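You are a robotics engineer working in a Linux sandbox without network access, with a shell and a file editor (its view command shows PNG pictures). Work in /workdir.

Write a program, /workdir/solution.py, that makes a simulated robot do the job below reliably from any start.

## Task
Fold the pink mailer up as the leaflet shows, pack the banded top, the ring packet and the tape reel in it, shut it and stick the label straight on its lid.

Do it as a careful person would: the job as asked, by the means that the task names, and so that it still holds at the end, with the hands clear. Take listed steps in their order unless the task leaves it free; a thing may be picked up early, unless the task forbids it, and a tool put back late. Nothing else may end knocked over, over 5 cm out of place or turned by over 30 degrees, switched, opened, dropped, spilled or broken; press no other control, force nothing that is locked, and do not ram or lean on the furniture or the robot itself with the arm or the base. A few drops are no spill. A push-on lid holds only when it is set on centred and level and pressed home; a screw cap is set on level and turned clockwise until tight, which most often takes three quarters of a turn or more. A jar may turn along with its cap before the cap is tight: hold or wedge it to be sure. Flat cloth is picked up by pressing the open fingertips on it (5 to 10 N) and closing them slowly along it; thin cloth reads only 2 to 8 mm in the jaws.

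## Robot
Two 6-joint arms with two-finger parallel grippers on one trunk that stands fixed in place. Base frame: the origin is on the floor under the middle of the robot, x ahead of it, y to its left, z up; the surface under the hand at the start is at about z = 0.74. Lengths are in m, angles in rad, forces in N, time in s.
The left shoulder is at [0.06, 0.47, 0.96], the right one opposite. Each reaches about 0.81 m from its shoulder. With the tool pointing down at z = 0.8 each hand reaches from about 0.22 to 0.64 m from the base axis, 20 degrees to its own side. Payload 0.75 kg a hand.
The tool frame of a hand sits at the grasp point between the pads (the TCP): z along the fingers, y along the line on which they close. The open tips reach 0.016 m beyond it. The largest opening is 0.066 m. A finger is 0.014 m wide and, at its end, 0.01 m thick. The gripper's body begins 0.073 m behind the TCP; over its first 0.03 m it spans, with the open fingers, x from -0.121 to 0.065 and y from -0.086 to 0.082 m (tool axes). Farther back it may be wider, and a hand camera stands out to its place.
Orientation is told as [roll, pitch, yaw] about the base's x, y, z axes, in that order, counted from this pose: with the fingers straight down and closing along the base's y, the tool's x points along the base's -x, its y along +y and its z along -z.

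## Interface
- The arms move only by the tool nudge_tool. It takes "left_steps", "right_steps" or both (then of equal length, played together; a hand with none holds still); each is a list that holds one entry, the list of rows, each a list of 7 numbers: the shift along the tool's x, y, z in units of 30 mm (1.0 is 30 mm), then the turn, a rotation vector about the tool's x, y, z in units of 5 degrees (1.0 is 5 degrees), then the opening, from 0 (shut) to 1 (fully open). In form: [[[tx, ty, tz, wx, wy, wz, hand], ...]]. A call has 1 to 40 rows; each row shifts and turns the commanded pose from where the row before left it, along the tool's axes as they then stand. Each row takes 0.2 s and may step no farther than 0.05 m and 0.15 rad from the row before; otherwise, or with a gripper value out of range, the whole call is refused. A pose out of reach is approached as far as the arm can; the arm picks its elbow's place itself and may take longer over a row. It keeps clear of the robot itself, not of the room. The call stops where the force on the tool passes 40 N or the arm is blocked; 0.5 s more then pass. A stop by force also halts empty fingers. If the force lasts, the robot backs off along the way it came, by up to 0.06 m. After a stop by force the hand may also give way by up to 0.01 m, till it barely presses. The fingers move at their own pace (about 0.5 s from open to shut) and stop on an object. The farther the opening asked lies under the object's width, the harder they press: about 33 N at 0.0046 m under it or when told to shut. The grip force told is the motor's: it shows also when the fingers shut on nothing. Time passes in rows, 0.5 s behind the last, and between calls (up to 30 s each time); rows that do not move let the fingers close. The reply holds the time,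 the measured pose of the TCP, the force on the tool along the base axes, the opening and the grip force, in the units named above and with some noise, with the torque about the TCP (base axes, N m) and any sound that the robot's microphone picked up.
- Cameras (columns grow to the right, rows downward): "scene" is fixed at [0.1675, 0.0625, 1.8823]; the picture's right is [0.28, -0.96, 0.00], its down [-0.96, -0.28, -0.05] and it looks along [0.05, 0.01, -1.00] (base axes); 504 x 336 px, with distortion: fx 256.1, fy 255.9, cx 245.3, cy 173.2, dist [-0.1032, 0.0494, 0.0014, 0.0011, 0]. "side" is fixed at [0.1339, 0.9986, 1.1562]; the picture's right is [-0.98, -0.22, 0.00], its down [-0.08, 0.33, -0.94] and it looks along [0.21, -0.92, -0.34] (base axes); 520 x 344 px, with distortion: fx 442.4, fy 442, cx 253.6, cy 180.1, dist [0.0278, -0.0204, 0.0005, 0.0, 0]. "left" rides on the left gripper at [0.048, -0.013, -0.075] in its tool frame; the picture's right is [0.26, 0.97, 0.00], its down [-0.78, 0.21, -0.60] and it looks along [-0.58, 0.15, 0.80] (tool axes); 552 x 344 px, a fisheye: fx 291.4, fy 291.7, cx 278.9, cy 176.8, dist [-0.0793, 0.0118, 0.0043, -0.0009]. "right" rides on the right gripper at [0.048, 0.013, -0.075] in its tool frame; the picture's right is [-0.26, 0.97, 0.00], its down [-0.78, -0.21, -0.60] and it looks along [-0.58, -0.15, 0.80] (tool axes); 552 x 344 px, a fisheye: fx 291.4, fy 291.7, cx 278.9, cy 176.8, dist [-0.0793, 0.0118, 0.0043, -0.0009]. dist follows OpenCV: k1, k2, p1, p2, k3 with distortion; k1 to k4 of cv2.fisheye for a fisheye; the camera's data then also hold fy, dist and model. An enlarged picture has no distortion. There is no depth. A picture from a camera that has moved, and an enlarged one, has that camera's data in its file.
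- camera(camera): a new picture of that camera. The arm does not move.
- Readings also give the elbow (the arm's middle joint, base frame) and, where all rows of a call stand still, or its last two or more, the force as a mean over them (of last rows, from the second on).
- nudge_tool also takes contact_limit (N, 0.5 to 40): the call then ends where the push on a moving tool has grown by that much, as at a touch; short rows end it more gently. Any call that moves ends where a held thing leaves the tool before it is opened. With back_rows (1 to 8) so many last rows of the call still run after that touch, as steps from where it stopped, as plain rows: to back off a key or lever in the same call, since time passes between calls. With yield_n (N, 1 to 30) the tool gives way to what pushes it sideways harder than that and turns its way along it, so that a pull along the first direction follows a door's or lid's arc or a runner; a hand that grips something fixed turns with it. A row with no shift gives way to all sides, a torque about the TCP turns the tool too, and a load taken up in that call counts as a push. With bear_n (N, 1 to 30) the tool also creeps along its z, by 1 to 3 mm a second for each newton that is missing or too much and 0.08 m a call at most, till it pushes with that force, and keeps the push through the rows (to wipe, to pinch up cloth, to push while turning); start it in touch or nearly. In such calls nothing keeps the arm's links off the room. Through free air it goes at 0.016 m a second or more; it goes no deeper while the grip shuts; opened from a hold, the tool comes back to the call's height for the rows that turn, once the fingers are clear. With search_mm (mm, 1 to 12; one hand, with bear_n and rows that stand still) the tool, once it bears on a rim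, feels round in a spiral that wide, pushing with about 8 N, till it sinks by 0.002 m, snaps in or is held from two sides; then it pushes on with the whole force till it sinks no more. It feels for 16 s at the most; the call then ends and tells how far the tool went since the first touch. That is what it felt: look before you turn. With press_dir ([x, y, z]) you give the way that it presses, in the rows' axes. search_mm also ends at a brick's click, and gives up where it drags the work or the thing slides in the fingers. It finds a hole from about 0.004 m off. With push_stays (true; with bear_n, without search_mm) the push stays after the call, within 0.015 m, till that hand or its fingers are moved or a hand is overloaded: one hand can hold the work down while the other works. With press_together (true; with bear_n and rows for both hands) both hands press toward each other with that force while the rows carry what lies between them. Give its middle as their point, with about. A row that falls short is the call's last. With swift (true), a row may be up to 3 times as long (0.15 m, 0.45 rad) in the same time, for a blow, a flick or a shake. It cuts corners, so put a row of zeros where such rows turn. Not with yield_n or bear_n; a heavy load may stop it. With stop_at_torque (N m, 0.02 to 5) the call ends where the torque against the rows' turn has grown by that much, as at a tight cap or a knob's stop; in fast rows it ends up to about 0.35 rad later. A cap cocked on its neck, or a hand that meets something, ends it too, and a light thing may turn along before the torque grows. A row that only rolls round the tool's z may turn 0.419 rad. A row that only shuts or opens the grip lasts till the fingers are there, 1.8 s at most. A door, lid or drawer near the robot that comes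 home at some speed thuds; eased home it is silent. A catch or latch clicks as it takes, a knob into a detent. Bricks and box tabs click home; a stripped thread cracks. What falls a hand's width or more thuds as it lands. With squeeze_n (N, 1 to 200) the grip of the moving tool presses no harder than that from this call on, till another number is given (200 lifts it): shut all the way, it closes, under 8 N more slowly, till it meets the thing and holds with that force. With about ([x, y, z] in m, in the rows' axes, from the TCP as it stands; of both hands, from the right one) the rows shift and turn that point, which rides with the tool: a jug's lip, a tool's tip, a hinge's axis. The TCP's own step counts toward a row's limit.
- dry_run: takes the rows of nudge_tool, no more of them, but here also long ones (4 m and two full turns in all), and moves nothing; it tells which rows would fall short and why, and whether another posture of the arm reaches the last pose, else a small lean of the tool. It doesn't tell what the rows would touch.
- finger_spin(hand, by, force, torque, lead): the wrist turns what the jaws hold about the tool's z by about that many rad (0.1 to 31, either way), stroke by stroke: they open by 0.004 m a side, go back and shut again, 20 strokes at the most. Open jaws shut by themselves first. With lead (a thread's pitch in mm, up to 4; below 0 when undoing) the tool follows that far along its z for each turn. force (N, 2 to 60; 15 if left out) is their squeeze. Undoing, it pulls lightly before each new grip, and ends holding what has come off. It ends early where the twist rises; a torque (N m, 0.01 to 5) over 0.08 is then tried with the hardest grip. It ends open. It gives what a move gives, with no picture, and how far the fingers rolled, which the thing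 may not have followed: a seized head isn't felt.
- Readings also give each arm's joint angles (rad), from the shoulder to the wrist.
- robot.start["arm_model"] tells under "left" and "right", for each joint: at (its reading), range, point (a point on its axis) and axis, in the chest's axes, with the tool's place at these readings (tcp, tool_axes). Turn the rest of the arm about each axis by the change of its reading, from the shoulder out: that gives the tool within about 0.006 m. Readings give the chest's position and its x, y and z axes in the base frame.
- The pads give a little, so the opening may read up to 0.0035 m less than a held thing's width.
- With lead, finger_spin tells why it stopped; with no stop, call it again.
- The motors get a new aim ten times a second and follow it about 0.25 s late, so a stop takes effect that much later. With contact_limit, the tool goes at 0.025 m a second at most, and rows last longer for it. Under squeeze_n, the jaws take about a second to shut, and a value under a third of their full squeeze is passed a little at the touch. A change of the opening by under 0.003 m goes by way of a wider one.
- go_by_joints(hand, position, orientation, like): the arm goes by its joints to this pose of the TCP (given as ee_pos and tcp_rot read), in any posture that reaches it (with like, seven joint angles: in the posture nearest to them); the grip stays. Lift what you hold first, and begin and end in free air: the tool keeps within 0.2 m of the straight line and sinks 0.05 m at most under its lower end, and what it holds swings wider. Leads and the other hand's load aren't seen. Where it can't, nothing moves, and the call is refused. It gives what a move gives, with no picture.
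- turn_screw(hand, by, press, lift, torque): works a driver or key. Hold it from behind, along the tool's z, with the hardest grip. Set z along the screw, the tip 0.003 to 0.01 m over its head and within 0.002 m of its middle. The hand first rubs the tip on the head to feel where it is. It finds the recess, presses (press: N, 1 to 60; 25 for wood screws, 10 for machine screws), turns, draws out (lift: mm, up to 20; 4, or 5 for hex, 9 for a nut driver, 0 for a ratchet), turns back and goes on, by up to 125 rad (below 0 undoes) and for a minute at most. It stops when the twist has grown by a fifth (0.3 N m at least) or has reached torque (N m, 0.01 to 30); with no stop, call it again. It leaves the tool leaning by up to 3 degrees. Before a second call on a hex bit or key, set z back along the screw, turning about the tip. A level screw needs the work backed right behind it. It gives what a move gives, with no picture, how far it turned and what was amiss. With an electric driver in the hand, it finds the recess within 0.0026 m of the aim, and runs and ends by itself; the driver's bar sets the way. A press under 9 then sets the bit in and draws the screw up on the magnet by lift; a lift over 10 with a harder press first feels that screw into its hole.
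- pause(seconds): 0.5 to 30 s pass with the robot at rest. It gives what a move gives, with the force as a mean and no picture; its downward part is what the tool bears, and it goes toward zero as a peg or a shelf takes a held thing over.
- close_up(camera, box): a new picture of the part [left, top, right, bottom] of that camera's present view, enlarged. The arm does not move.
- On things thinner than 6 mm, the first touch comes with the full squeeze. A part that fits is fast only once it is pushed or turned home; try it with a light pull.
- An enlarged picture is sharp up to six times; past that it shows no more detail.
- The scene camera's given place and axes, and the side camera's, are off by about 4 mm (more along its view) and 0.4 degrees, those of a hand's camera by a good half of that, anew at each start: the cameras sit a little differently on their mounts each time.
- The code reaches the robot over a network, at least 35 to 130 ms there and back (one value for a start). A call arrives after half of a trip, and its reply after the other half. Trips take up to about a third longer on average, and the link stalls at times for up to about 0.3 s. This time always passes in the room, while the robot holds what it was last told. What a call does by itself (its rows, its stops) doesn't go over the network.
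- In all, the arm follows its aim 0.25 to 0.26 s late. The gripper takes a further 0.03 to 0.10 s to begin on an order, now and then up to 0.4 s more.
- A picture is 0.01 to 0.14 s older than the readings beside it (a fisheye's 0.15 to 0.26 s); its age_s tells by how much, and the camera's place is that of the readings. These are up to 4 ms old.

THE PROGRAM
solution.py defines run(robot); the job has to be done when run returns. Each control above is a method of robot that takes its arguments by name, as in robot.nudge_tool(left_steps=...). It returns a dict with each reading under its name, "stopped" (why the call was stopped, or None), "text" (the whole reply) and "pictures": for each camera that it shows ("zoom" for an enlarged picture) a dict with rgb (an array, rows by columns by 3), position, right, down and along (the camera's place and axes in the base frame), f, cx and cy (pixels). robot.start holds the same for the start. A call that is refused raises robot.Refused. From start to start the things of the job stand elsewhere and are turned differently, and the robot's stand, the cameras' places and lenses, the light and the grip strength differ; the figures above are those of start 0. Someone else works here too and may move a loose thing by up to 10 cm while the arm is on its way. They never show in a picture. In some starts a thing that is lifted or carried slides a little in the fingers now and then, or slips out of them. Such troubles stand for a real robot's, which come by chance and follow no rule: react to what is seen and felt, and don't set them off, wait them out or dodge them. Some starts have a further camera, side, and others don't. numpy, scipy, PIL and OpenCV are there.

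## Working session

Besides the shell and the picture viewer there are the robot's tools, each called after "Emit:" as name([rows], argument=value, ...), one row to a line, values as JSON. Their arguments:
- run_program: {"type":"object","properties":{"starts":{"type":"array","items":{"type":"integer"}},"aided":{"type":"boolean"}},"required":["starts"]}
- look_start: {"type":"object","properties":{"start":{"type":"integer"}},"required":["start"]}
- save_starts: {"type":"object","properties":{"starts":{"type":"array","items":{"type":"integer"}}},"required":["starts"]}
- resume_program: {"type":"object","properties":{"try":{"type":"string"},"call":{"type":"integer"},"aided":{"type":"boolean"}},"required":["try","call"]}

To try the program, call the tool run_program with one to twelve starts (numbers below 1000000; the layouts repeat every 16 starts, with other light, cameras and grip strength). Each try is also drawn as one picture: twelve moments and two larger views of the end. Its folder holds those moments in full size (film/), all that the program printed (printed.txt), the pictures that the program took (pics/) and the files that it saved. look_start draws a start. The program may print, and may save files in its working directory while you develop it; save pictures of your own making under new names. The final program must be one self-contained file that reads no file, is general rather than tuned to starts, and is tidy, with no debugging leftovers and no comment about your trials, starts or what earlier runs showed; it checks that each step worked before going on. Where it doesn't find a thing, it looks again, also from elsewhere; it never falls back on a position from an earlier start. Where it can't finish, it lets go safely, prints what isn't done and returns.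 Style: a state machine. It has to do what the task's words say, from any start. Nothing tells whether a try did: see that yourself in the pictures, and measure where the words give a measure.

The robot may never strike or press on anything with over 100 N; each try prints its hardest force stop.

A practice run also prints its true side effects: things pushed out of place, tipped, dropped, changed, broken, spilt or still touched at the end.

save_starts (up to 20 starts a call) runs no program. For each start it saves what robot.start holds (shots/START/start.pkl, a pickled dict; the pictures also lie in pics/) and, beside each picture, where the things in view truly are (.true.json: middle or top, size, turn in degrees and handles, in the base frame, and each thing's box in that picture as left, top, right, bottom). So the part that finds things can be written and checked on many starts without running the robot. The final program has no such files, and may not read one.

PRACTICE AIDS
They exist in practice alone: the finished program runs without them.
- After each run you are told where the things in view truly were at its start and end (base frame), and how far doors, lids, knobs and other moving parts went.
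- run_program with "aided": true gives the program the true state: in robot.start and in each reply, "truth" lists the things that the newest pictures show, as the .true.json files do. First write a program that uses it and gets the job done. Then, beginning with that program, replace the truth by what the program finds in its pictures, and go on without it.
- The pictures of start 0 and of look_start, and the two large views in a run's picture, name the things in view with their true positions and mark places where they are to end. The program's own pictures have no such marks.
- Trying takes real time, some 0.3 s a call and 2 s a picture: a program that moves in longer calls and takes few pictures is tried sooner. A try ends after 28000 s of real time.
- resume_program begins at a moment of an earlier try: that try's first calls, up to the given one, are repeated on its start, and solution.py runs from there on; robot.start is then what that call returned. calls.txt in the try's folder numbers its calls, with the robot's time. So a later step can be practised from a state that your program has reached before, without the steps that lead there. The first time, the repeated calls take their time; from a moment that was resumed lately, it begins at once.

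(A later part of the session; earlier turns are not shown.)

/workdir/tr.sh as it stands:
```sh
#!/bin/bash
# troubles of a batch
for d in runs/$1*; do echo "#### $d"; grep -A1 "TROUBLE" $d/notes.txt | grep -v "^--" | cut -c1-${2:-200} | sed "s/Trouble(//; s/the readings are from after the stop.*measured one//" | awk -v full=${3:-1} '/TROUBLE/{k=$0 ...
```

```bash
cd /workdir && ./tr.sh 101 220
```

```text
#### runs/101_start60
  [91] TROUBLE 'the left side flap did not rise') pinch_flap:283<lift_walls:96
      L(-211,-22,18) e(1,0,1) F(1,1,3) w56 R(0,-14,5) e(-1,1,-1) F(5,-2,19) w0 | LI19 | box(-2,2,1) y0.2 t0
  [247] TROUBLE 'the tab of the left side wall did not click') roll_side:166
      L(-79,-16,131) e(1,0,1) F(1,0,-5) w34 R(141,2,5) e(-2,2,-1) F(0,-1,17) w66 | LBE83 LFE88 LI64 LO49 LT40 RBE77 RFE83 | box(-3,2,2) y0.4 t0
  [286] TROUBLE 'stopped in row 25 (left hand): the force on the tool passed its limit at 46 N (') roll_flap:452<roll_side:165
      L(-50,-9,75) e(0,0,0) F(-4,-4,4) w38 R(153,6,5) e(0,0,0) F(1,-1,3) w66 | B84 F82 LFE104 LI63 LO92 LT42 RBE77 RFE83 | box(14,28,2) y-7.9 t0
  [304] TROUBLE Refusal('the left hand cannot reach a pose it needs') erect:386<erect_walls:147
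      L(-183,-3,243) e(1,2,1) F(0,-1,1) w66 R(143,-2,4) e(0,1,-2) F(5,-4,20) w66 | B82 F82 RBE77 RFE83 | box(-3,0,2) y0.7 t0
[322] again; [340] again; [358] again; END undone: ['fold the mailer up', 'pack the banded top', 'pack the ring packet', 'pack the tape reel', 'shut the lid', 'stick the label on'] t750 LI63 LT41 RFE83 | box(-
    label-lid (333,-209,-46) yaw 6.0 tilt 0 [0.814, 0.816]
#### runs/101_start61
  [205] TROUBLE 'the tab of the left side wall did not click') roll_side:166
      L(-77,-17,132) e(2,-1,2) F(2,1,-4) w33 R(141,2,7) e(-2,4,1) F(1,-2,21) w66 | LBE89 LFE89 LI102 LO90 LT77 RBE69 RFE87 | box(-2,0,2) y0.5 t0
  [462] TROUBLE 'the label is not where it was') peel:682<stick_label:257
      R(473,-106,163) e(0,-1,-1) F(0,3,0) w66 | LBE89 LFE89 LI87 LW93 LO90 LT93 RFE89 RT85 | box(-1,1,1) y-0.1 t0
[474] again; [486] again; [498] again; END undone: ['stick the label on'] t973 LBE89 LFE89 LI87 LW93 LO90 LT93 RT85 | box(-1,1,1) y-0.1 t0
    label-lid (454,-65,3) yaw 2.0 tilt 0 [0.814, 0.816]
#### runs/101_start62
  [224] TROUBLE 'the tab of the left side wall did not click') roll_side:166
      L(-79,-15,131) e(1,1,1) F(1,0,-4) w33 R(141,2,6) e(-3,0,0) F(0,-1,17) w66 | LBE81 LFE88 LI63 LO49 LT40 RBE68 RFE83 | box(-1,-1,2) y1.1 t0
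  [264] TROUBLE 'stopped in row 22 (left hand): the force on the tool passed its limit at 40 N (') roll_flap:452<roll_side:165
      L(-84,15,68) e(0,0,0) F(2,3,5) w54 R(156,12,5) e(0,0,0) F(4,-3,5) w66 | B84 F83 LBE119 LFE120 LI74 LO57 LT43 RBE68 RFE83 | box(22,33,1) y-9.1 t0
  [296] TROUBLE 'stopped in row 25 (left hand): the force on the tool passed its limit at 41 N (') roll_flap:452<roll_side:165
      L(-87,18,74) e(0,0,0) F(-5,-4,0) w63 R(148,7,5) e(0,0,0) F(4,-3,3) w66 | B83 F83 LBE114 LFE122 LI78 LO62 LT38 RBE68 RFE83 | box(15,33,1) y-11.2 t0
  [324] TROUBLE 'stopped in row 24 (left hand): the force on the tool passed its limit at 40 N (') roll_flap:452<roll_side:165
      L(-97,10,72) e(0,0,0) F(1,9,6) w50 R(145,0,5) e(0,0,0) F(4,-3,5) w66 | B83 F83 LFE134 LI75 LO59 LT42 RBE68 RFE83 | box(11,25,1) y-10.0 t0
END undone: ['fold the mailer up', 'pack the banded top', 'pack the ring packet', 'pack the tape reel', 'shut the lid', 'stick the label on'] t675  | box(11,25,2) y-10.0 
    label-lid (343,-87,-46) yaw 30.0 tilt 0 [0.814, 0.816]
#### runs/101_start63
  [76] TROUBLE 'stopped in row 6 (right hand): the force on the tool passed its limit at 40 N (') pinch_flap:286<lift_walls:96
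      L(-181,-23,53) e(0,0,0) F(0,2,0) w2 R(-1,-14,8) e(0,0,0) F(-2,1,0) w0 | LI35 LO12 LT14 | box(-1,1,2) y-0.1 t0
  [269] TROUBLE 'the tab of the right side wall did not click') roll_side:166
      L(-73,-14,79) e(-1,0,-1) F(-1,-1,20) w47 R(79,-16,134) e(0,0,4) F(-4,2,-4) w33 | F81 LBE89 LFE90 LI98 LO90 LT81 RBE96 RFE97 RI64 RO50 RT42 | box(4,2,1) y-0.7 t0
  [300] TROUBLE 'stopped in row 19 (right hand): the force on the tool passed its limit at 40 N (') roll_flap:452<roll_side:165
      L(-81,-8,79) e(0,0,0) F(-1,-1,4) w48 R(51,-28,89) e(0,0,0) F(-4,4,2) w55 | B81 F88 LBE91 LFE90 LI95 LO90 LT84 RFE110 RI64 RO91 RT43 | box(-6,9,1) y0.6 t0
  [379] TROUBLE 'the banded top did not go into the mailer') lay_in:560<pack:193
      L(7,8,53) e(7,-1,11) F(-8,-5,15) w49 | B89 F89 LI93 LT87 RBE89 RFE89 RI86 RO90 RT94 | box(5,3,1) y-0.1 t0
[405] again; [428] again; [451] again;   [382] MOVED banded top [0.361, 0.028, 0.8] 381 [0.475, 0.412, 0.791] -86.0 0
  [383] MOVED banded top [0.475, 0.412, 0.791] 382 [0.476, 0.412, 0.76] -85.0 0
  [408] MOVED banded top [0.372, 0.029, 0.802] 407 [0.474, 0.412, 0.779] -86.0 0
  [409] MOVED banded top [0.474, 0.412, 0.779] 408 [0.474, 0.412, 0.76] -86.0 0
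  [431] MOVED banded top [0.379, 0.036, 0.798] 430 [0.472, 0.412, 0.778] -86.0 0
  [432] MOVED banded top [0.472, 0.412, 0.778] 431 [0.473, 0.412, 0.76] -86.0 0
  [454] MOVED banded top [0.382, 0.03, 0.799] 453 [0.472, 0.411, 0.78] -86.0 0
  [455] MOVED banded top [0.472, 0.411, 0.78] 454 [0.471, 0.411, 0.76] -86.0 0
END undone: ['pack the banded top', 'pack the ring packet', 'pack the tape reel', 'shut the lid', 'stick the label on'] t954 LBE89 LFE89 LI93 LO90 LT86 | box(4,7,1) y1.1 
    label-lid (305,-19,-47) yaw 8.0 tilt 0 [0.814, 0.816]
#### runs/101_start64
  [205] TROUBLE 'the tab of the left side wall did not click') roll_side:166
      L(-80,-16,130) e(0,0,0) F(2,1,-6) w33 R(141,-1,5) e(-2,3,-1) F(1,-1,18) w66 | LBE83 LFE89 LI63 LW5 LO48 LT40 RBE78 RFE72 | box(-5,3,2) y0.1 t0
  [238] TROUBLE 'stopped in row 19 (left hand): the force on the tool passed its limit at 40 N (') roll_flap:452<roll_side:165
      L(-80,2,81) e(0,0,0) F(2,4,2) w59 R(154,9,5) e(0,0,0) F(2,-2,3) w66 | B84 F84 LBE84 LFE89 LI63 LO64 LT40 RBE78 RFE72 | box(13,31,1) y-7.3 t0
  [268] TROUBLE 'stopped in row 25 (left hand): the force on the tool passed its limit at 41 N (') roll_flap:452<roll_side:165
      L(-82,20,75) e(0,0,0) F(-3,-3,4) w52 R(154,6,5) e(0,0,0) F(3,-3,3) w66 | B83 F84 LBE130 LFE130 LI79 LO60 LT38 RBE78 RFE72 | box(13,40,1) y-10.4 t0
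  [296] TROUBLE 'stopped in row 24 (left hand): the force on the tool passed its limit at 40 N (') roll_flap:452<roll_side:165
      L(-101,16,73) e(0,0,0) F(6,13,5) w50 R(146,4,5) e(0,0,0) F(2,-2,3) w66 | B84 F84 LFE129 LI73 LW6 LO58 LT45 RBE78 RFE72 | box(4,33,1) y-9.7 t0
END undone: ['fold the mailer up', 'pack the banded top', 'pack the ring packet', 'pack the tape reel', 'shut the lid', 'stick the label on'] t639 RBE78 RFE72 | box(4,34,
    label-lid (362,-148,-46) yaw 25.0 tilt 0 [0.814, 0.816]
#### runs/101_start65
  [216] TROUBLE 'the tab of the left side wall did not click') roll_side:166
      L(-79,-16,132) e(1,0,2) F(2,1,-5) w33 R(142,0,7) e(-2,1,1) F(1,-1,22) w65 | LBE82 LFE86 LI64 LO47 LT40 RBE74 RFE84 | box(5,-2,2) y-0.5 t0
  [249] TROUBLE 'stopped in row 25 (left hand): the force on the tool passed its limit at 40 N (') roll_flap:452<roll_side:165
      L(-71,16,73) e(0,0,0) F(4,4,0) w62 R(161,17,7) e(0,0,0) F(1,-1,5) w66 | B85 F83 LBE134 LFE136 LI81 LO66 LT34 RBE74 RFE84 | box(30,36,1) y-9.1 t0
  [277] TROUBLE 'stopped in row 25 (left hand): the force on the tool passed its limit at 45 N (') roll_flap:452<roll_side:165
      L(-88,23,74) e(0,0,0) F(-2,0,5) w52 R(152,12,7) e(0,0,0) F(0,-1,1) w66 | B84 F83 LBE129 LFE128 LI78 LO58 LT39 RBE74 RFE84 | box(20,37,1) y-11.5 t0
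[307] again; END undone: ['fold the mailer up', 'pack the banded top', 'pack the ring packet', 'pack the tape reel', 'shut the lid', 'stick the label on'] t640  | box(13,29,1) y-9.7 t
    label-lid (346,-106,-46) yaw 23.0 tilt 0 [0.814, 0.816]
#### runs/101_start66
  [238] TROUBLE 'the tab of the left side wall did not click') roll_side:166
      L(-79,-16,132) e(1,0,2) F(1,0,-4) w33 R(142,2,7) e(-2,3,1) F(1,-1,22) w66 | LBE89 LFE89 LI102 LO90 LT78 RBE70 RFE89 | box(2,-4,2) y0.3 t0
  [462] TROUBLE 'the lid has sprung open') press_home:245
      L(-184,-3,240) e(1,1,1) F(-1,-3,0) w66 | LBE89 LFE89 LI90 LW92 LO90 LT90 Lid49 Tk44 | box(2,-4,1) y1.0 t0
[491] again; [520] again; [546] again; END undone: ['shut the lid', 'stick the label on'] t1179 LBE89 LFE89 LI90 LW92 LO90 LT90 Tk42 | box(2,-4,1) y-0.7 t0
    label-lid (421,10,-28) yaw 10.0 tilt 0 [0.814, 0.816]
#### runs/101_start67
  [279] TROUBLE 'the ring packet has been moved') pick:526<lay_in:554<pack:193
      L(-456,95,31) e(0,0,0) F(0,1,3) w55 | LBE89 LFE89 LI90 LO90 LT89 | box(-1,-5,1) y-0.4 t0
END undone: [] t940 LBE89 LFE89 LI89 LW92 LO90 LT91 RT90 | box(-1,-6,1) y0.3 t0
    label-lid (23,2,1) yaw -1.0 tilt 3 [0.811, 0.816]
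#### runs/101_start68
  [44] TROUBLE "the hands' cameras did not see the blank") survey:55
       |  | box(7,-4,1) y0.2 t0
[89] again; [133] again; [177] again; END undone: ['fold the mailer up', 'pack the banded top', 'pack the ring packet', 'pack the tape reel', 'shut the lid', 'stick the label on'] t248  | box(7,-4,1) y0.2 t0
    label-lid (330,1,74) yaw 23.0 tilt 0 [0.814, 0.816]
#### runs/101_start69
  [216] TROUBLE 'the tab of the left side wall did not click') roll_side:166
      L(-78,-17,130) e(2,-1,0) F(1,-1,-5) w33 R(142,0,6) e(-2,2,0) F(0,-1,19) w66 | LBE96 LFE88 LI63 LO48 LT40 RBE70 RFE86 | box(-7,-8,2) y1.0 t0
  [249] TROUBLE 'stopped in row 19 (left hand): the force on the tool passed its limit at 40 N (') roll_flap:452<roll_side:165
      L(-94,13,65) e(0,0,0) F(2,6,1) w55 R(160,14,5) e(0,0,0) F(2,-2,6) w66 | B84 F84 LBE83 LFE88 LI66 LO44 LT50 RBE70 RFE86 | box(16,26,1) y-6.6 t0
  [277] TROUBLE 'stopped in row 25 (left hand): the force on the tool passed its limit at 50 N (') roll_flap:452<roll_side:165
      L(-82,23,73) e(0,0,0) F(3,4,6) w55 R(152,8,5) e(0,0,0) F(2,0,5) w66 | B84 F84 LFE159 LI80 LO62 LT37 RBE70 RFE86 | box(14,31,1) y-10.9 t0
  [304] TROUBLE 'a hand cannot follow its path') roll_flap:452<roll_side:165
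      L(-215,-44,78) e(0,-1,-2) F(0,-1,2) w66 R(142,-3,5) e(-2,0,-1) F(3,-3,18) w66 | B84 F84 LFE92 LI63 LO49 LT40 RBE70 RFE86 | box(-5,-9,2) y0.1 t0
END undone: ['fold the mailer up', 'pack the banded top', 'pack the ring packet', 'pack the tape reel', 'shut the lid', 'stick the label on'] t666 RBE70 RFE86 | box(-5,-8
    label-lid (335,-132,-46) yaw 16.0 tilt 0 [0.814, 0.816]
#### runs/101_start70
  [217] TROUBLE 'the tab of the left side wall did not click') roll_side:166
      L(-79,-18,131) e(1,-2,1) F(1,0,-5) w33 R(140,-3,7) e(-1,4,1) F(0,-1,18) w66 | LBE84 LFE87 LI64 LO41 LT42 RBE70 RFE83 | box(3,-6,2) y-0.9 t0
[257] again;   [279] TROUBLE Refusal('the left hand cannot reach a pose it needs') erect:386<erect_walls:147
      L(-183,-5,240) e(1,0,-1) F(-4,-8,-2) w66 R(143,-2,7) e(0,1,1) F(4,-5,23) w66 | B69 F67 LI22 RBE70 RFE83 | box(5,-3,2) y-0.5 t0
[297] again; [316] again; [334] again; END undone: ['fold the mailer up', 'pack the banded top', 'pack the ring packet', 'pack the tape reel', 'shut the lid', 'stick the label on'] t683 LI22 RBE70 RFE83 | box(
    label-lid (352,-185,-39) yaw 7.0 tilt 0 [0.814, 0.816]
#### runs/101_start71
  [73] TROUBLE 'stopped in row 6 (right hand): the force on the tool passed its limit at 40 N (') pinch_flap:286<lift_walls:96
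      L(-185,-21,54) e(0,0,0) F(0,0,1) w2 R(-1,-14,6) e(0,0,0) F(0,1,1) w0 | LI39 LO8 LT15 | box(-6,0,2) y0.3 t0
  [155] TROUBLE 'row 1 steps farther than a row can; nothing moved') swing_fork:314<overfold_back:350<fold_back:113
      L(-133,-1,7) e(0,0,0) F(-1,-1,4) w66 R(64,-33,67) e(0,0,0) F(0,2,5) w32 | LI20 LT3 Lid3 | box(-4,0,1) y0.1 t0
  [258] TROUBLE 'a hand cannot follow its path') erect:387<erect_walls:147
      L(-213,128,159) e(0,0,0) F(-4,-12,1) w66 R(141,0,6) e(-1,2,0) F(3,-2,21) w66 | B65 F67 RBE74 RFE79 | box(-6,0,2) y0.2 t0
[278] again; [298] again; [318] again;   [155] REFUSED nudge_tool row 1 steps farther than a row can; nothing moved
END undone: ['fold the mailer up', 'pack the banded top', 'pack the ring packet', 'pack the tape reel', 'shut the lid', 'stick the label on'] t654 LBE77 LI18 | box(-6,-1,
    label-lid (336,-260,-36) yaw -2.0 tilt 0 [0.814, 0.816]
```

```bash
cd /workdir && for s in 64 65 67 61; do echo "## $s"; grep -n "pinch_flap<raise\|lift_edge<pinch\|stand_flap\|roll_flap" runs/101_start$s/trace.txt | awk -F: '{ $1=""; print }' | awk '$1>170 && $1<222' | cut -c1-230; done; echo; grep -h "STOP\|heard" runs/101_start64/notes.txt | head -20 | cut -c1-200
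```

```text
## 64
 188 t419 >pinch_flap<raise_side  L(-217,-23,94) e(204,89,-197) F(-4,-6,2) w66 R(142,1,5) e(-1,2,-1) F(0,-1,18) w66 | LI18 LW6 RBE78 RFE72 | box(-4,5,2) y0.0 t0 
 189 t423 pinch_flap<raise_side  L(-212,-22,8) e(1,0,0) F(1,1,4) w56 R(142,1,5) e(-1,2,-1) F(1,-1,17) w66 | LFE71 LI18 RBE78 RFE72 | box(-4,5,2) y0.0 t0 
 190 t425 pinch_flap<raise_side  L(-164,-20,68) e(-4,2,-1) F(4,6,-4) w56 R(142,1,5) e(-1,2,-1) F(2,-1,19) w66 | LBE78 LFE71 LI37 LO10 LT10 RBE78 RFE72 | box(-4,6,2) y0.0 t1 
 191 t429 pinch_flap<raise_side  L(-179,-24,54) e(5,-2,0) F(4,0,0) w2 R(142,1,5) e(-1,2,-1) F(1,-2,17) w66 | LBE78 LFE71 LI42 LO6 LT10 RBE78 RFE72 | box(-4,4,5) y1.0 t3 
 192 t433 stand_flap<raise_side  L(-83,-23,132) e(1,-1,-1) F(-6,-5,0) w2 R(142,1,5) e(-1,2,-1) F(3,-2,17) w66 | LFE88 LI7 LW6 LO84 LT-4 RBE78 RFE72 RO6 | box(-4,5,10) y0.0 t6 
 193 t436 stand_flap<raise_side  L(-153,-22,111) e(0,0,1) F(6,7,-3) w33 R(141,2,5) e(-2,3,-1) F(2,-2,18) w66 | LFE88 LI21 LW6 LO42 RBE78 RFE72 | box(-4,5,2) y0.0 t0 
 194 t438 stand_flap<raise_side  L(-178,-24,155) e(0,-2,-1) F(2,3,-4) w33 R(141,2,5) e(-1,2,-1) F(3,-2,18) w66 | B81 LI21 LW6 RBE78 RFE72 | box(-4,5,2) y0.0 t0 
 197 t442 >fly_die<roll_flap  L(-240,-40,221) e(182,66,-70) F(-1,0,4) w33 R(141,-1,5) e(-1,2,-1) F(1,-1,18) w66 | B81 F79 LI21 RBE78 RFE72 | box(-4,4,2) y-0.9 t0 
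 198 t444 roll_flap<roll_side  L(-215,-43,80) e(0,0,0) F(0,1,2) w66 R(141,-1,5) e(-1,2,-1) F(2,-2,17) w66 | LFE88 LI21 LO40 RBE78 RFE72 | box(-4,4,2) y-0.9 t0 
 199 t450 roll_flap<roll_side  L(-67,-14,19) e(-1,2,-1) F(-3,-2,3) w39 R(142,-1,5) e(-1,3,-1) F(3,-2,20) w66 | F79 LBE89 LFE90 LI76 LO89 LT78 RBE78 | box(-4,5,2) y-0.9 t0 
 200 t453 roll_flap<roll_side  L(-80,-15,22) e(0,1,-3) F(9,7,-8) w9 R(142,-1,5) e(-1,3,-1) F(2,-2,19) w66 | LBE89 LFE89 LI111 LO90 LT69 RBE78 RFE72 RT3 | box(-4,4,5) y-0.9 t1 
 201 t456 roll_flap<roll_side  L(-81,-20,10) e(1,-4,-10) F(3,1,10) w9 R(141,-1,5) e(-1,2,-1) F(1,-3,17) w66 | LBE89 LFE89 LI107 LO90 LT73 RBE78 RFE72 | box(-4,3,2) y0.1 t0 
 202 t458 roll_flap<roll_side  L(-74,-17,20) e(-1,-1,-2) F(-8,-6,2) w23 R(141,-1,5) e(-1,2,-1) F(1,-2,18) w66 | LBE89 LFE89 LI102 LO90 LT65 RBE78 RFE72 | box(-4,3,2) y0.1 t0 
 203 t460 roll_flap<roll_side  L(-79,-15,101) e(0,1,1) F(1,1,-5) w33 R(141,-1,5) e(-1,2,-1) F(2,-2,18) w66 | LBE84 LFE87 LI63 LW6 LT40 RBE78 RFE72 | box(-5,3,2) y0.1 t0 
 204 t464 roll_flap<roll_side  L(-73,-15,79) e(2,1,2) F(-2,-1,26) w0 R(141,0,5) e(-2,3,-1) F(1,-2,16) w66 | LBE94 LFE95 LI80 LO48 LT39 RBE78 RFE72 | box(-5,3,1) y0.1 t0 
 205 t468 roll_flap<roll_side  L(-80,-16,130) e(0,0,0) F(2,1,-6) w33 R(141,-1,5) e(-2,3,-1) F(1,-1,18) w66 | LBE83 LFE89 LI63 LW5 LT40 RBE78 RFE72 | box(-5,3,2) y0.1 t0 
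## 65
 199 t421 >pinch_flap<raise_side  L(-216,-23,94) e(173,84,-197) F(-3,-6,1) w66 R(142,0,7) e(-1,1,1) F(1,-2,21) w65 | LI17 LT3 RBE74 RFE84 | box(7,-1,2) y-0.3 t0 
 200 t424 pinch_flap<raise_side  L(-214,-22,8) e(-1,0,0) F(1,2,3) w56 R(142,0,7) e(-2,1,1) F(2,-2,22) w65 | LFE75 LI17 LT3 RBE74 RFE84 | box(7,-1,2) y-0.3 t0 
 201 t427 pinch_flap<raise_side  L(-163,-22,69) e(-3,0,0) F(3,5,-4) w56 R(142,0,7) e(-2,1,1) F(2,-3,22) w65 | LBE76 LFE75 LI34 LO10 LT13 RBE74 RFE84 | box(7,-1,2) y-0.3 t1 
 202 t430 pinch_flap<raise_side  L(-182,-24,53) e(2,-2,-1) F(2,1,2) w2 R(142,-1,7) e(-2,1,1) F(1,-2,20) w65 | LBE76 LFE75 LI40 LO7 LT14 RBE74 RFE84 | box(6,-2,2) y-0.3 t1 
 203 t434 stand_flap<raise_side  L(-84,-21,133) e(0,1,0) F(-8,-7,-1) w2 R(142,-1,6) e(-2,1,0) F(2,-2,22) w65 | LFE88 LI6 LO84 RBE74 RFE84 RO3 | box(6,0,6) y-1.3 t3 
 204 t437 stand_flap<raise_side  L(-153,-21,111) e(0,1,1) F(5,8,-4) w33 R(142,-1,6) e(-2,1,0) F(1,-3,21) w65 | LFE86 LI18 LO42 LT4 RBE74 RFE84 | box(6,-1,2) y-1.3 t0 
 205 t438 stand_flap<raise_side  L(-178,-18,157) e(0,3,1) F(0,1,-5) w33 R(142,-1,6) e(-2,1,0) F(2,-3,22) w65 | F79 LI18 LT4 RBE74 RFE84 | box(6,-1,2) y-1.3 t0 
 208 t443 >fly_die<roll_flap  L(-240,-41,219) e(149,63,-72) F(-1,-1,2) w33 R(142,-1,6) e(-2,1,0) F(1,-2,21) w65 | B79 F79 LI18 RBE74 RFE84 | box(6,-1,2) y-1.5 t0 
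 209 t445 roll_flap<roll_side  L(-215,-41,79) e(-1,2,-1) F(-1,1,2) w66 R(142,-1,6) e(-2,1,0) F(1,-2,21) w65 | LFE86 LI18 LO40 LT4 RBE74 RFE84 | box(6,-1,2) y-1.5 t0 
 210 t450 roll_flap<roll_side  L(-65,-16,20) e(0,0,0) F(1,1,4) w38 R(142,-1,6) e(-2,1,0) F(2,-2,22) w65 | F78 LBE90 LFE90 LI75 LO89 LT79 RBE74 | box(6,0,2) y-1.5 t0 
 211 t453 roll_flap<roll_side  L(-79,-17,22) e(1,-1,-3) F(10,8,-8) w9 R(143,-1,6) e(-1,1,0) F(2,-2,22) w66 | LBE89 LFE89 LI110 LO90 LT70 RBE74 RFE84 | box(6,-1,4) y-0.5 t0 
 212 t456 roll_flap<roll_side  L(-80,-20,13) e(2,-4,-7) F(7,2,13) w9 R(142,-1,6) e(-2,1,0) F(0,-1,20) w65 | LBE89 LFE89 LI110 LO90 LT71 RBE74 RFE84 | box(5,-3,2) y-0.5 t0 
 213 t458 roll_flap<roll_side  L(-73,-16,20) e(0,0,-2) F(-6,-5,2) w24 R(142,-1,6) e(-2,1,0) F(1,-1,21) w65 | LBE89 LFE89 LI110 LO90 LT69 RBE74 RFE84 | box(5,-3,2) y-0.5 t0 
 214 t460 roll_flap<roll_side  L(-79,-14,103) e(0,2,3) F(1,0,-4) w33 R(142,0,7) e(-2,1,1) F(1,-1,21) w65 | LBE82 LFE86 LI64 LT41 RBE74 RFE84 | box(5,-3,2) y-0.5 t0 
 215 t465 roll_flap<roll_side  L(-72,-18,77) e(3,-2,0) F(0,-1,26) w0 R(142,0,7) e(-2,2,1) F(0,-1,20) w65 | LBE89 LFE89 LI79 LO47 LT39 RBE74 RFE84 | box(5,-3,1) y-0.5 t0 
 216 t468 roll_flap<roll_side  L(-79,-16,132) e(1,0,2) F(2,1,-5) w33 R(142,0,7) e(-2,1,1) F(1,-1,22) w65 | LBE82 LFE86 LI64 LT40 RBE74 RFE84 | box(5,-2,2) y-0.5 t0 
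## 67
 178 t400 >pinch_flap<raise_side  L(-218,-24,92) e(197,90,-199) F(-4,-6,2) w66 R(141,2,5) e(-1,2,-1) F(0,0,17) w66 | LI17 RBE71 RFE78 | box(0,-6,2) y-0.1 t0 
 179 t404 pinch_flap<raise_side  L(-213,-21,9) e(0,1,1) F(2,3,3) w56 R(141,2,5) e(-1,2,-1) F(1,-1,18) w66 | LFE79 LI17 RBE71 RFE78 | box(0,-6,2) y-0.1 t0 
 180 t406 pinch_flap<raise_side  L(-163,-22,67) e(-3,0,-2) F(3,7,-4) w56 R(142,1,4) e(-1,2,-2) F(2,-2,19) w66 | LBE82 LFE79 LI36 LO10 LT13 RBE71 RFE78 | box(0,-6,2) y-0.1 t0 
 181 t409 pinch_flap<raise_side  L(-183,-21,52) e(1,1,-1) F(1,0,2) w2 R(142,2,5) e(-1,2,-1) F(2,-2,16) w66 | LBE82 LFE79 LI41 LO6 LT14 RBE71 RFE78 | box(0,-6,1) y-0.1 t0 
 182 t414 stand_flap<raise_side  L(-85,-22,132) e(-1,0,-1) F(-9,-8,0) w2 R(142,2,4) e(-1,2,-2) F(0,-2,17) w66 | LFE88 LI6 LO86 RBE71 RFE78 | box(0,-6,5) y-1.1 t2 
 183 t417 stand_flap<raise_side  L(-154,-23,110) e(-1,-1,-1) F(5,7,-2) w33 R(142,2,4) e(-1,2,-2) F(0,-1,16) w66 | LFE88 LI20 LO41 LT4 RBE71 RFE78 | box(0,-7,2) y-0.1 t0 
 184 t418 stand_flap<raise_side  L(-179,-23,153) e(-1,0,-1) F(4,6,-2) w33 R(142,2,4) e(-1,2,-2) F(1,-2,16) w66 | B83 LI20 LT4 RBE71 RFE78 | box(0,-7,2) y-0.1 t0 
 187 t423 >fly_die<roll_flap  L(-240,-42,219) e(176,69,-71) F(0,1,4) w33 R(142,2,4) e(-1,2,-2) F(1,0,16) w66 | B83 F82 LI20 RBE71 RFE78 | box(0,-5,2) y-0.5 t0 
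 188 t425 roll_flap<roll_side  L(-215,-44,79) e(0,-1,-1) F(-1,1,3) w66 R(142,2,4) e(-1,2,-2) F(1,-1,17) w66 | LFE88 LI20 LO41 LT4 RBE71 RFE78 | box(0,-5,2) y-0.5 t0 
 189 t431 roll_flap<roll_side  L(-67,-15,18) e(-1,1,-2) F(-4,-3,4) w38 R(142,2,4) e(0,3,-2) F(2,-1,17) w66 | F82 LBE90 LFE90 LI69 LO90 LT86 RBE71 | box(1,-4,1) y-1.5 t0 
 190 t434 roll_flap<roll_side  L(-80,-17,21) e(0,-1,-4) F(13,10,-8) w9 R(142,2,5) e(-1,3,-1) F(0,0,17) w66 | LBE90 LFE90 LI111 LO90 LT69 RBE71 RFE78 | box(0,-5,3) y-0.5 t1 
 191 t437 roll_flap<roll_side  L(-81,-19,12) e(1,-3,-8) F(2,0,11) w9 R(142,2,4) e(-1,2,-2) F(-1,0,15) w66 | LBE90 LFE90 LI98 LO90 LT83 RBE71 RFE78 | box(0,-6,2) y-0.5 t0 
 192 t439 roll_flap<roll_side  L(-74,-16,22) e(0,0,0) F(-10,-7,1) w23 R(142,2,4) e(-1,2,-2) F(0,0,17) w66 | LBE89 LFE89 LI98 LO90 LT82 RBE71 RFE78 | box(0,-6,2) y-0.5 t0 
 193 t441 roll_flap<roll_side  L(-78,-16,100) e(1,0,0) F(1,0,-4) w33 R(142,2,4) e(-1,2,-2) F(0,0,16) w66 | LFE89 LI98 LO90 LT82 RBE71 RFE78 | box(0,-6,2) y-0.5 t0 
 210 t472 >pinch_flap<raise_side  L(-74,-14,80) e(1,-1,0) F(0,1,20) w48 R(217,-22,94) e(-249,35,-198) F(5,-4,2) w66 | B82 F82 LBE90 LFE90 LI95 LO90 LT85 | box(-1,-6,2) y-1.1 t0 
 211 t474 lift_edge<pinch_flap  L(-74,-14,80) e(1,-1,0) F(0,-1,20) w48 R(210,-21,12) e(0,1,1) F(4,-4,2) w56 | F82 LBE90 LFE90 LI95 LO90 LT85 | box(-1,-6,2) y-1.1 t0 
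 212 t480 lift_edge<pinch_flap  L(-75,-14,80) e(0,0,0) F(-1,0,21) w48 R(181,-21,54) e(-1,1,1) F(4,1,-2) w57 | LBE91 LFE91 LI93 LO90 LT87 RFE78 RI35 RT14 | box(-2,-5,1) y-1.1 t0 
 213 t483 lift_edge<pinch_flap  L(-75,-14,80) e(0,0,0) F(-2,1,22) w48 R(213,-21,20) e(0,1,1) F(-4,4,-4) w56 | F82 LBE91 LFE91 LI92 LO90 LT87 RI15 | box(-2,-5,1) y-1.1 t0 
 214 t484 pinch_flap<raise_side  L(-75,-13,81) e(0,0,1) F(-1,1,21) w48 R(212,-21,9) e(-1,1,1) F(-5,4,-4) w56 | F82 LBE91 LFE91 LI92 LO90 LT87 RI15 | box(-2,-5,1) y-1.1 t0 
 215 t486 pinch_flap<raise_side  L(-75,-13,81) e(0,1,1) F(-1,0,20) w48 R(164,-20,69) e(4,2,0) F(-5,6,-3) w56 | LBE91 LFE91 LI92 LO90 LT87 RFE78 RI33 RO12 RT12 | box(-2,-5,1) y-1.1 t0 
 216 t489 pinch_flap<raise_side  L(-74,-14,81) e(0,0,1) F(0,0,19) w48 R(185,-21,53) e(1,1,0) F(-1,2,4) w2 | F82 LBE89 LFE89 LI91 LO90 LT88 RI43 RO4 RT14 | box(1,-6,4) y-1.1 t1 
 217 t494 stand_flap<raise_side  L(-75,-14,80) e(0,-1,0) F(-1,0,21) w48 R(86,-19,132) e(2,3,-1) F(6,-3,0) w2 | LBE90 LFE90 LI90 LO90 LT89 RFE89 RI6 | box(1,-6,5) y-1.1 t2 
 218 t496 stand_flap<raise_side  L(-75,-14,80) e(0,-1,0) F(0,-1,21) w48 R(154,-21,111) e(0,1,1) F(-6,6,-2) w33 | F83 LBE89 LFE89 LI90 LO90 LT89 RI18 | box(1,-6,4) y-1.1 t2 
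 219 t498 stand_flap<raise_side  L(-74,-14,81) e(0,0,1) F(-1,-1,21) w48 R(179,-22,157) e(1,-1,1) F(-5,6,-3) w33 | B83 F83 LBE89 LFE89 LI90 LO90 LT89 RI18 | box(1,-6,4) y-1.1 t2 
## 61
 188 t405 >pinch_flap<raise_side  L(-217,-23,94) e(226,89,-198) F(-3,-5,2) w66 R(141,1,7) e(-2,4,1) F(1,-2,21) w66 | LI18 RBE69 RFE87 | box(-1,0,2) y0.0 t0 
 189 t408 pinch_flap<raise_side  L(-212,-23,7) e(1,-1,-1) F(0,1,3) w57 R(141,1,7) e(-2,4,1) F(2,-3,22) w66 | LFE72 LI18 RBE69 RFE87 | box(-1,0,2) y0.0 t0 
 190 t411 pinch_flap<raise_side  L(-164,-20,67) e(-3,2,-2) F(2,3,-5) w57 R(141,1,7) e(-2,4,1) F(1,-2,20) w66 | LBE74 LFE72 LI36 LO9 LT12 RBE69 RFE87 | box(-1,0,2) y0.0 t0 
 191 t414 pinch_flap<raise_side  L(-181,-23,52) e(3,-1,-1) F(2,1,2) w2 R(141,1,7) e(-3,3,1) F(1,-2,20) w66 | LBE74 LFE72 LI41 LO7 LT13 RBE69 RFE87 | box(-2,-1,3) y0.0 t1 
 192 t418 stand_flap<raise_side  L(-85,-22,132) e(-1,0,-1) F(-9,-7,-2) w2 R(141,1,7) e(-3,3,1) F(1,-3,20) w66 | LFE88 LI6 LO84 RBE69 RFE87 RO4 | box(-1,0,8) y0.0 t4 
 193 t421 stand_flap<raise_side  L(-152,-21,110) e(1,1,-1) F(6,7,-2) w33 R(141,1,7) e(-3,3,1) F(2,-3,20) w66 | LFE88 LI20 LO42 LT4 RBE69 RFE87 | box(-2,0,2) y0.0 t0 
 194 t423 stand_flap<raise_side  L(-177,-22,153) e(0,-1,-2) F(4,4,-3) w33 R(141,1,7) e(-3,4,1) F(2,-3,21) w66 | LI20 LO40 LT4 RBE69 RFE87 | box(-2,0,2) y0.0 t0 
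 197 t427 >fly_die<roll_flap  L(-239,-41,221) e(205,67,-71) F(0,1,3) w33 R(140,1,7) e(-3,4,1) F(1,-3,21) w66 | B80 F80 LI20 RBE69 RFE87 | box(-2,1,2) y-0.5 t0 
 198 t429 roll_flap<roll_side  L(-213,-44,81) e(2,-1,1) F(0,2,3) w66 R(140,1,7) e(-3,4,1) F(1,-3,20) w66 | LFE88 LI20 LO40 LT4 RBE69 RFE87 | box(-2,1,2) y-0.5 t0 
 199 t435 roll_flap<roll_side  L(-68,-17,18) e(-3,-1,-2) F(3,2,3) w39 R(141,2,7) e(-2,4,1) F(1,-3,22) w66 | F79 LBE89 LFE89 LI75 LO89 LT80 RBE69 | box(-1,2,2) y-0.5 t0 
 200 t438 roll_flap<roll_side  L(-81,-17,21) e(-1,-1,-4) F(7,4,-8) w9 R(141,2,7) e(-2,4,1) F(1,-2,22) w66 | LBE89 LFE89 LI111 LO90 LT69 RBE69 RFE87 RT3 | box(-1,1,5) y-0.5 t1 
 201 t441 roll_flap<roll_side  L(-82,-19,13) e(0,-3,-7) F(-1,-1,10) w10 R(141,2,7) e(-2,4,1) F(-1,-2,19) w66 | LBE90 LFE90 LI108 LO90 LT72 RBE69 RFE87 | box(-2,0,2) y0.5 t0 
 202 t442 roll_flap<roll_side  L(-75,-14,21) e(-1,2,-1) F(-10,-7,1) w24 R(141,2,7) e(-2,4,1) F(1,-2,19) w66 | LBE90 LFE90 LI108 LO90 LT71 RBE69 RFE87 | box(-2,0,2) y0.5 t0 
 203 t444 roll_flap<roll_side  L(-77,-15,103) e(3,1,3) F(2,0,-5) w33 R(141,2,7) e(-2,4,1) F(0,-2,19) w66 | LFE89 LI108 LO90 LT71 RBE69 RFE87 | box(-2,0,2) y0.5 t0 
 204 t449 roll_flap<roll_side  L(-75,-17,75) e(0,-1,-2) F(1,1,27) w0 R(141,1,6) e(-2,4,0) F(1,-2,19) w66 | LBE89 LFE89 LI100 LO90 LT80 RBE69 RFE87 | box(-2,0,1) y0.5 t0 
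 205 t452 roll_flap<roll_side  L(-77,-17,132) e(2,-1,2) F(2,1,-4) w33 R(141,2,7) e(-2,4,1) F(1,-2,21) w66 | LFE89 LI102 LO90 LT77 RBE69 RFE87 | box(-2,0,2) y0.5 t0 

  [121] STOP swing_fork<overfold_back stopped in row 4 (right hand): the held thing left the tool; the commanded pose is now the measured one
  [238] STOP roll_flap<roll_side stopped in row 19 (left hand): the force on the tool passed its limit at 40 N (the readings are from after the stop); the commanded pose is now the measured one
  [268] STOP roll_flap<roll_side stopped in row 25 (left hand): the force on the tool passed its limit at 41 N (the readings are from after the stop); the commanded pose is now the measured one
  [296] STOP roll_flap<roll_side stopped in row 24 (left hand): the force on the tool passed its limit at 40 N (the readings are from after the stop); the commanded pose is now the measured one
```

```bash
cd /workdir && diff <(sed -n '/def stand_flap/,/def carry/p' old095/c_work.py) <(sed -n '/def stand_flap/,/def carry/p' src/c_work.py); diff <(sed -n '/def raise_side/,/def shift/p' old095/d_job.py) <(sed -n '/def raise_side/,/def shift/p' src/d_job.py); diff old095/b_move.py src/b_move.py; diff old095/a_base.py src/a_base.py
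```

```text
28a29
>         self.folds.update({hand + " top": 45, hand + " inner": 65})
30,41c31,37
<         self.folds.update({hand + " outer": 90, hand + " top": 82, hand + " inner": 98})
<         for attempt in range(3):
<             self.go(hand, *[die(96, 45, 0, 0.5)] * (attempt > 0), die(85, 22, 0, 0.35, rows=3), die(84.5, 25, 0, 0.14, rows=3),
<                     dict(grip=0), dict(rows=2), squeeze_n=200)
<             self.go(hand, dict(rows=3), die(82, 20, 0, 0, force=-15 * EZ, rows=6), dict(rows=3), squeeze_n=6)
<             self.go(hand, dict(force=0 * EZ), die(85, 22, 0, 0.35), squeeze_n=200)
<             self.go(hand, dict(grip=0.5), die(96, 100, 0, 0.5, speed=0.08), free=True)
<             if self.body.clicks == clicks:
<                 self.go(hand, die(75, 92, 0, 0), die(75, 77, 0, 0, speed=0.03), dict(force=-21 * EZ), dict(rows=10))
<                 self.go(hand, dict(force=0 * EZ), die(75, 100, 0, 0), die(96, 100, 0, 0.5), free=True)
<             if self.body.clicks > clicks:
<                 return
---
>         self.go(hand, die(85, 22, 0, 0.35, rows=3), die(84.5, 25, 0, 0.14, rows=3), dict(grip=0), dict(rows=2), squeeze_n=200)
>         self.go(hand, dict(rows=3), die(82, 20, 0, 0, force=-15 * EZ, rows=6), dict(rows=3), squeeze_n=6)
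>         self.go(hand, dict(force=0 * EZ), die(85, 22, 0, 0.35), squeeze_n=200)
>         self.go(hand, dict(grip=0.5), die(96, 100, 0, 0.5, speed=0.08), free=True)
>         if self.body.clicks == clicks:
>             self.go(hand, die(75, 92, 0, 0), die(75, 77, 0, 0, speed=0.03), dict(force=-21 * EZ), dict(rows=10))
>             self.go(hand, dict(force=0 * EZ), die(75, 100, 0, 0), die(96, 130, 0, 0.5), free=True)
3c3
<         self.hold(other(hand), "flap" if hand == "left" else "side")
---
>         self.hold(other(hand), OPPOSITE[hand])
8c8
<             self.hold(self.anchor.hand, self.anchor.spot)
---
>             self.hold(other(hand), OPPOSITE[hand])
14,17c14,15
<         clicks = self.body.clicks
<         if not self.anchor:
<             self.hold(other(hand), "flap" if hand == "left" else "side")
<         self.loose.pop(hand + " outer", None)
---
>         clicks, outer = self.body.clicks, hand + " outer"
>         self.loose[outer] = (15, 92)
19a18,19
>         del self.loose[outer]
>         self.folds.update({outer: 90, hand + " top": 82, hand + " inner": 98})
22c22
<         return "shift", STATION_Y, ("erect_walls", "right", "side", ("pack", 0))
---
>         return "shift", STATION_Y, ("erect_walls", "right", "side", 79, ("shift", STATION_Y, ("pack", 0)))
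84,85c84
<         q = arm.solve(p, R, like)
<         require(q is not None, "the %s hand cannot reach a pose it needs" % hand)
---
>         q = arm.reach(p, R, like)
97a97
>         self.arms[hand].reach(p, R, like)
103c103
<             with suppress(Trouble):
---
>             with suppress(Refusal):
157,158c157,158
<         first = 0
<         while first < max(map(len, steps.values())):
---
>         first, stops, length = 0, 0, max(map(len, steps.values()))
>         while first < length:
167,168c167
<             for h, arm in self.arms.items():
<                 steps.setdefault(h, [(arm.aim, arm.grip, arm.force)] * max(map(len, steps.values())))
---
>             still = {arm: (arm.aim, arm.force, arm.lean, arm.bias) for h, arm in self.arms.items() if h not in ways}
170,172c169,175
<             row = re.search(r"in row (\d+)", stopped)
<             require(row and "held thing left" in stopped and not holding, stopped)
<             first += max(1, int(row.group(1)) - 1)
---
>             # Card that only leant on a finger counts as a held thing too: go on, and let the other hand press again.
>             row, stops = re.search(r"in row (\d+)", stopped), stops + 1
>             require(row and "held thing left" in stopped and not holding and stops < 10, stopped)
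>             first += max(0, int(row.group(1)) - 1)
>             for arm, state in still.items():
>                 arm.aim, arm.force, arm.lean, arm.bias = state
>                 steps[arm.hand] = [(arm.aim, arm.grip, arm.force)] * length
25c25
<     """A call that the robot refused."""
---
>     """A move that the robot refused or cannot make."""
161a162,167
> 
>     def reach(self, p, R, near):
>         q = self.solve(p, R, near)
>         if q is None:
>             raise Refusal("the %s hand cannot reach a pose it needs" % self.hand)
>         return q
```

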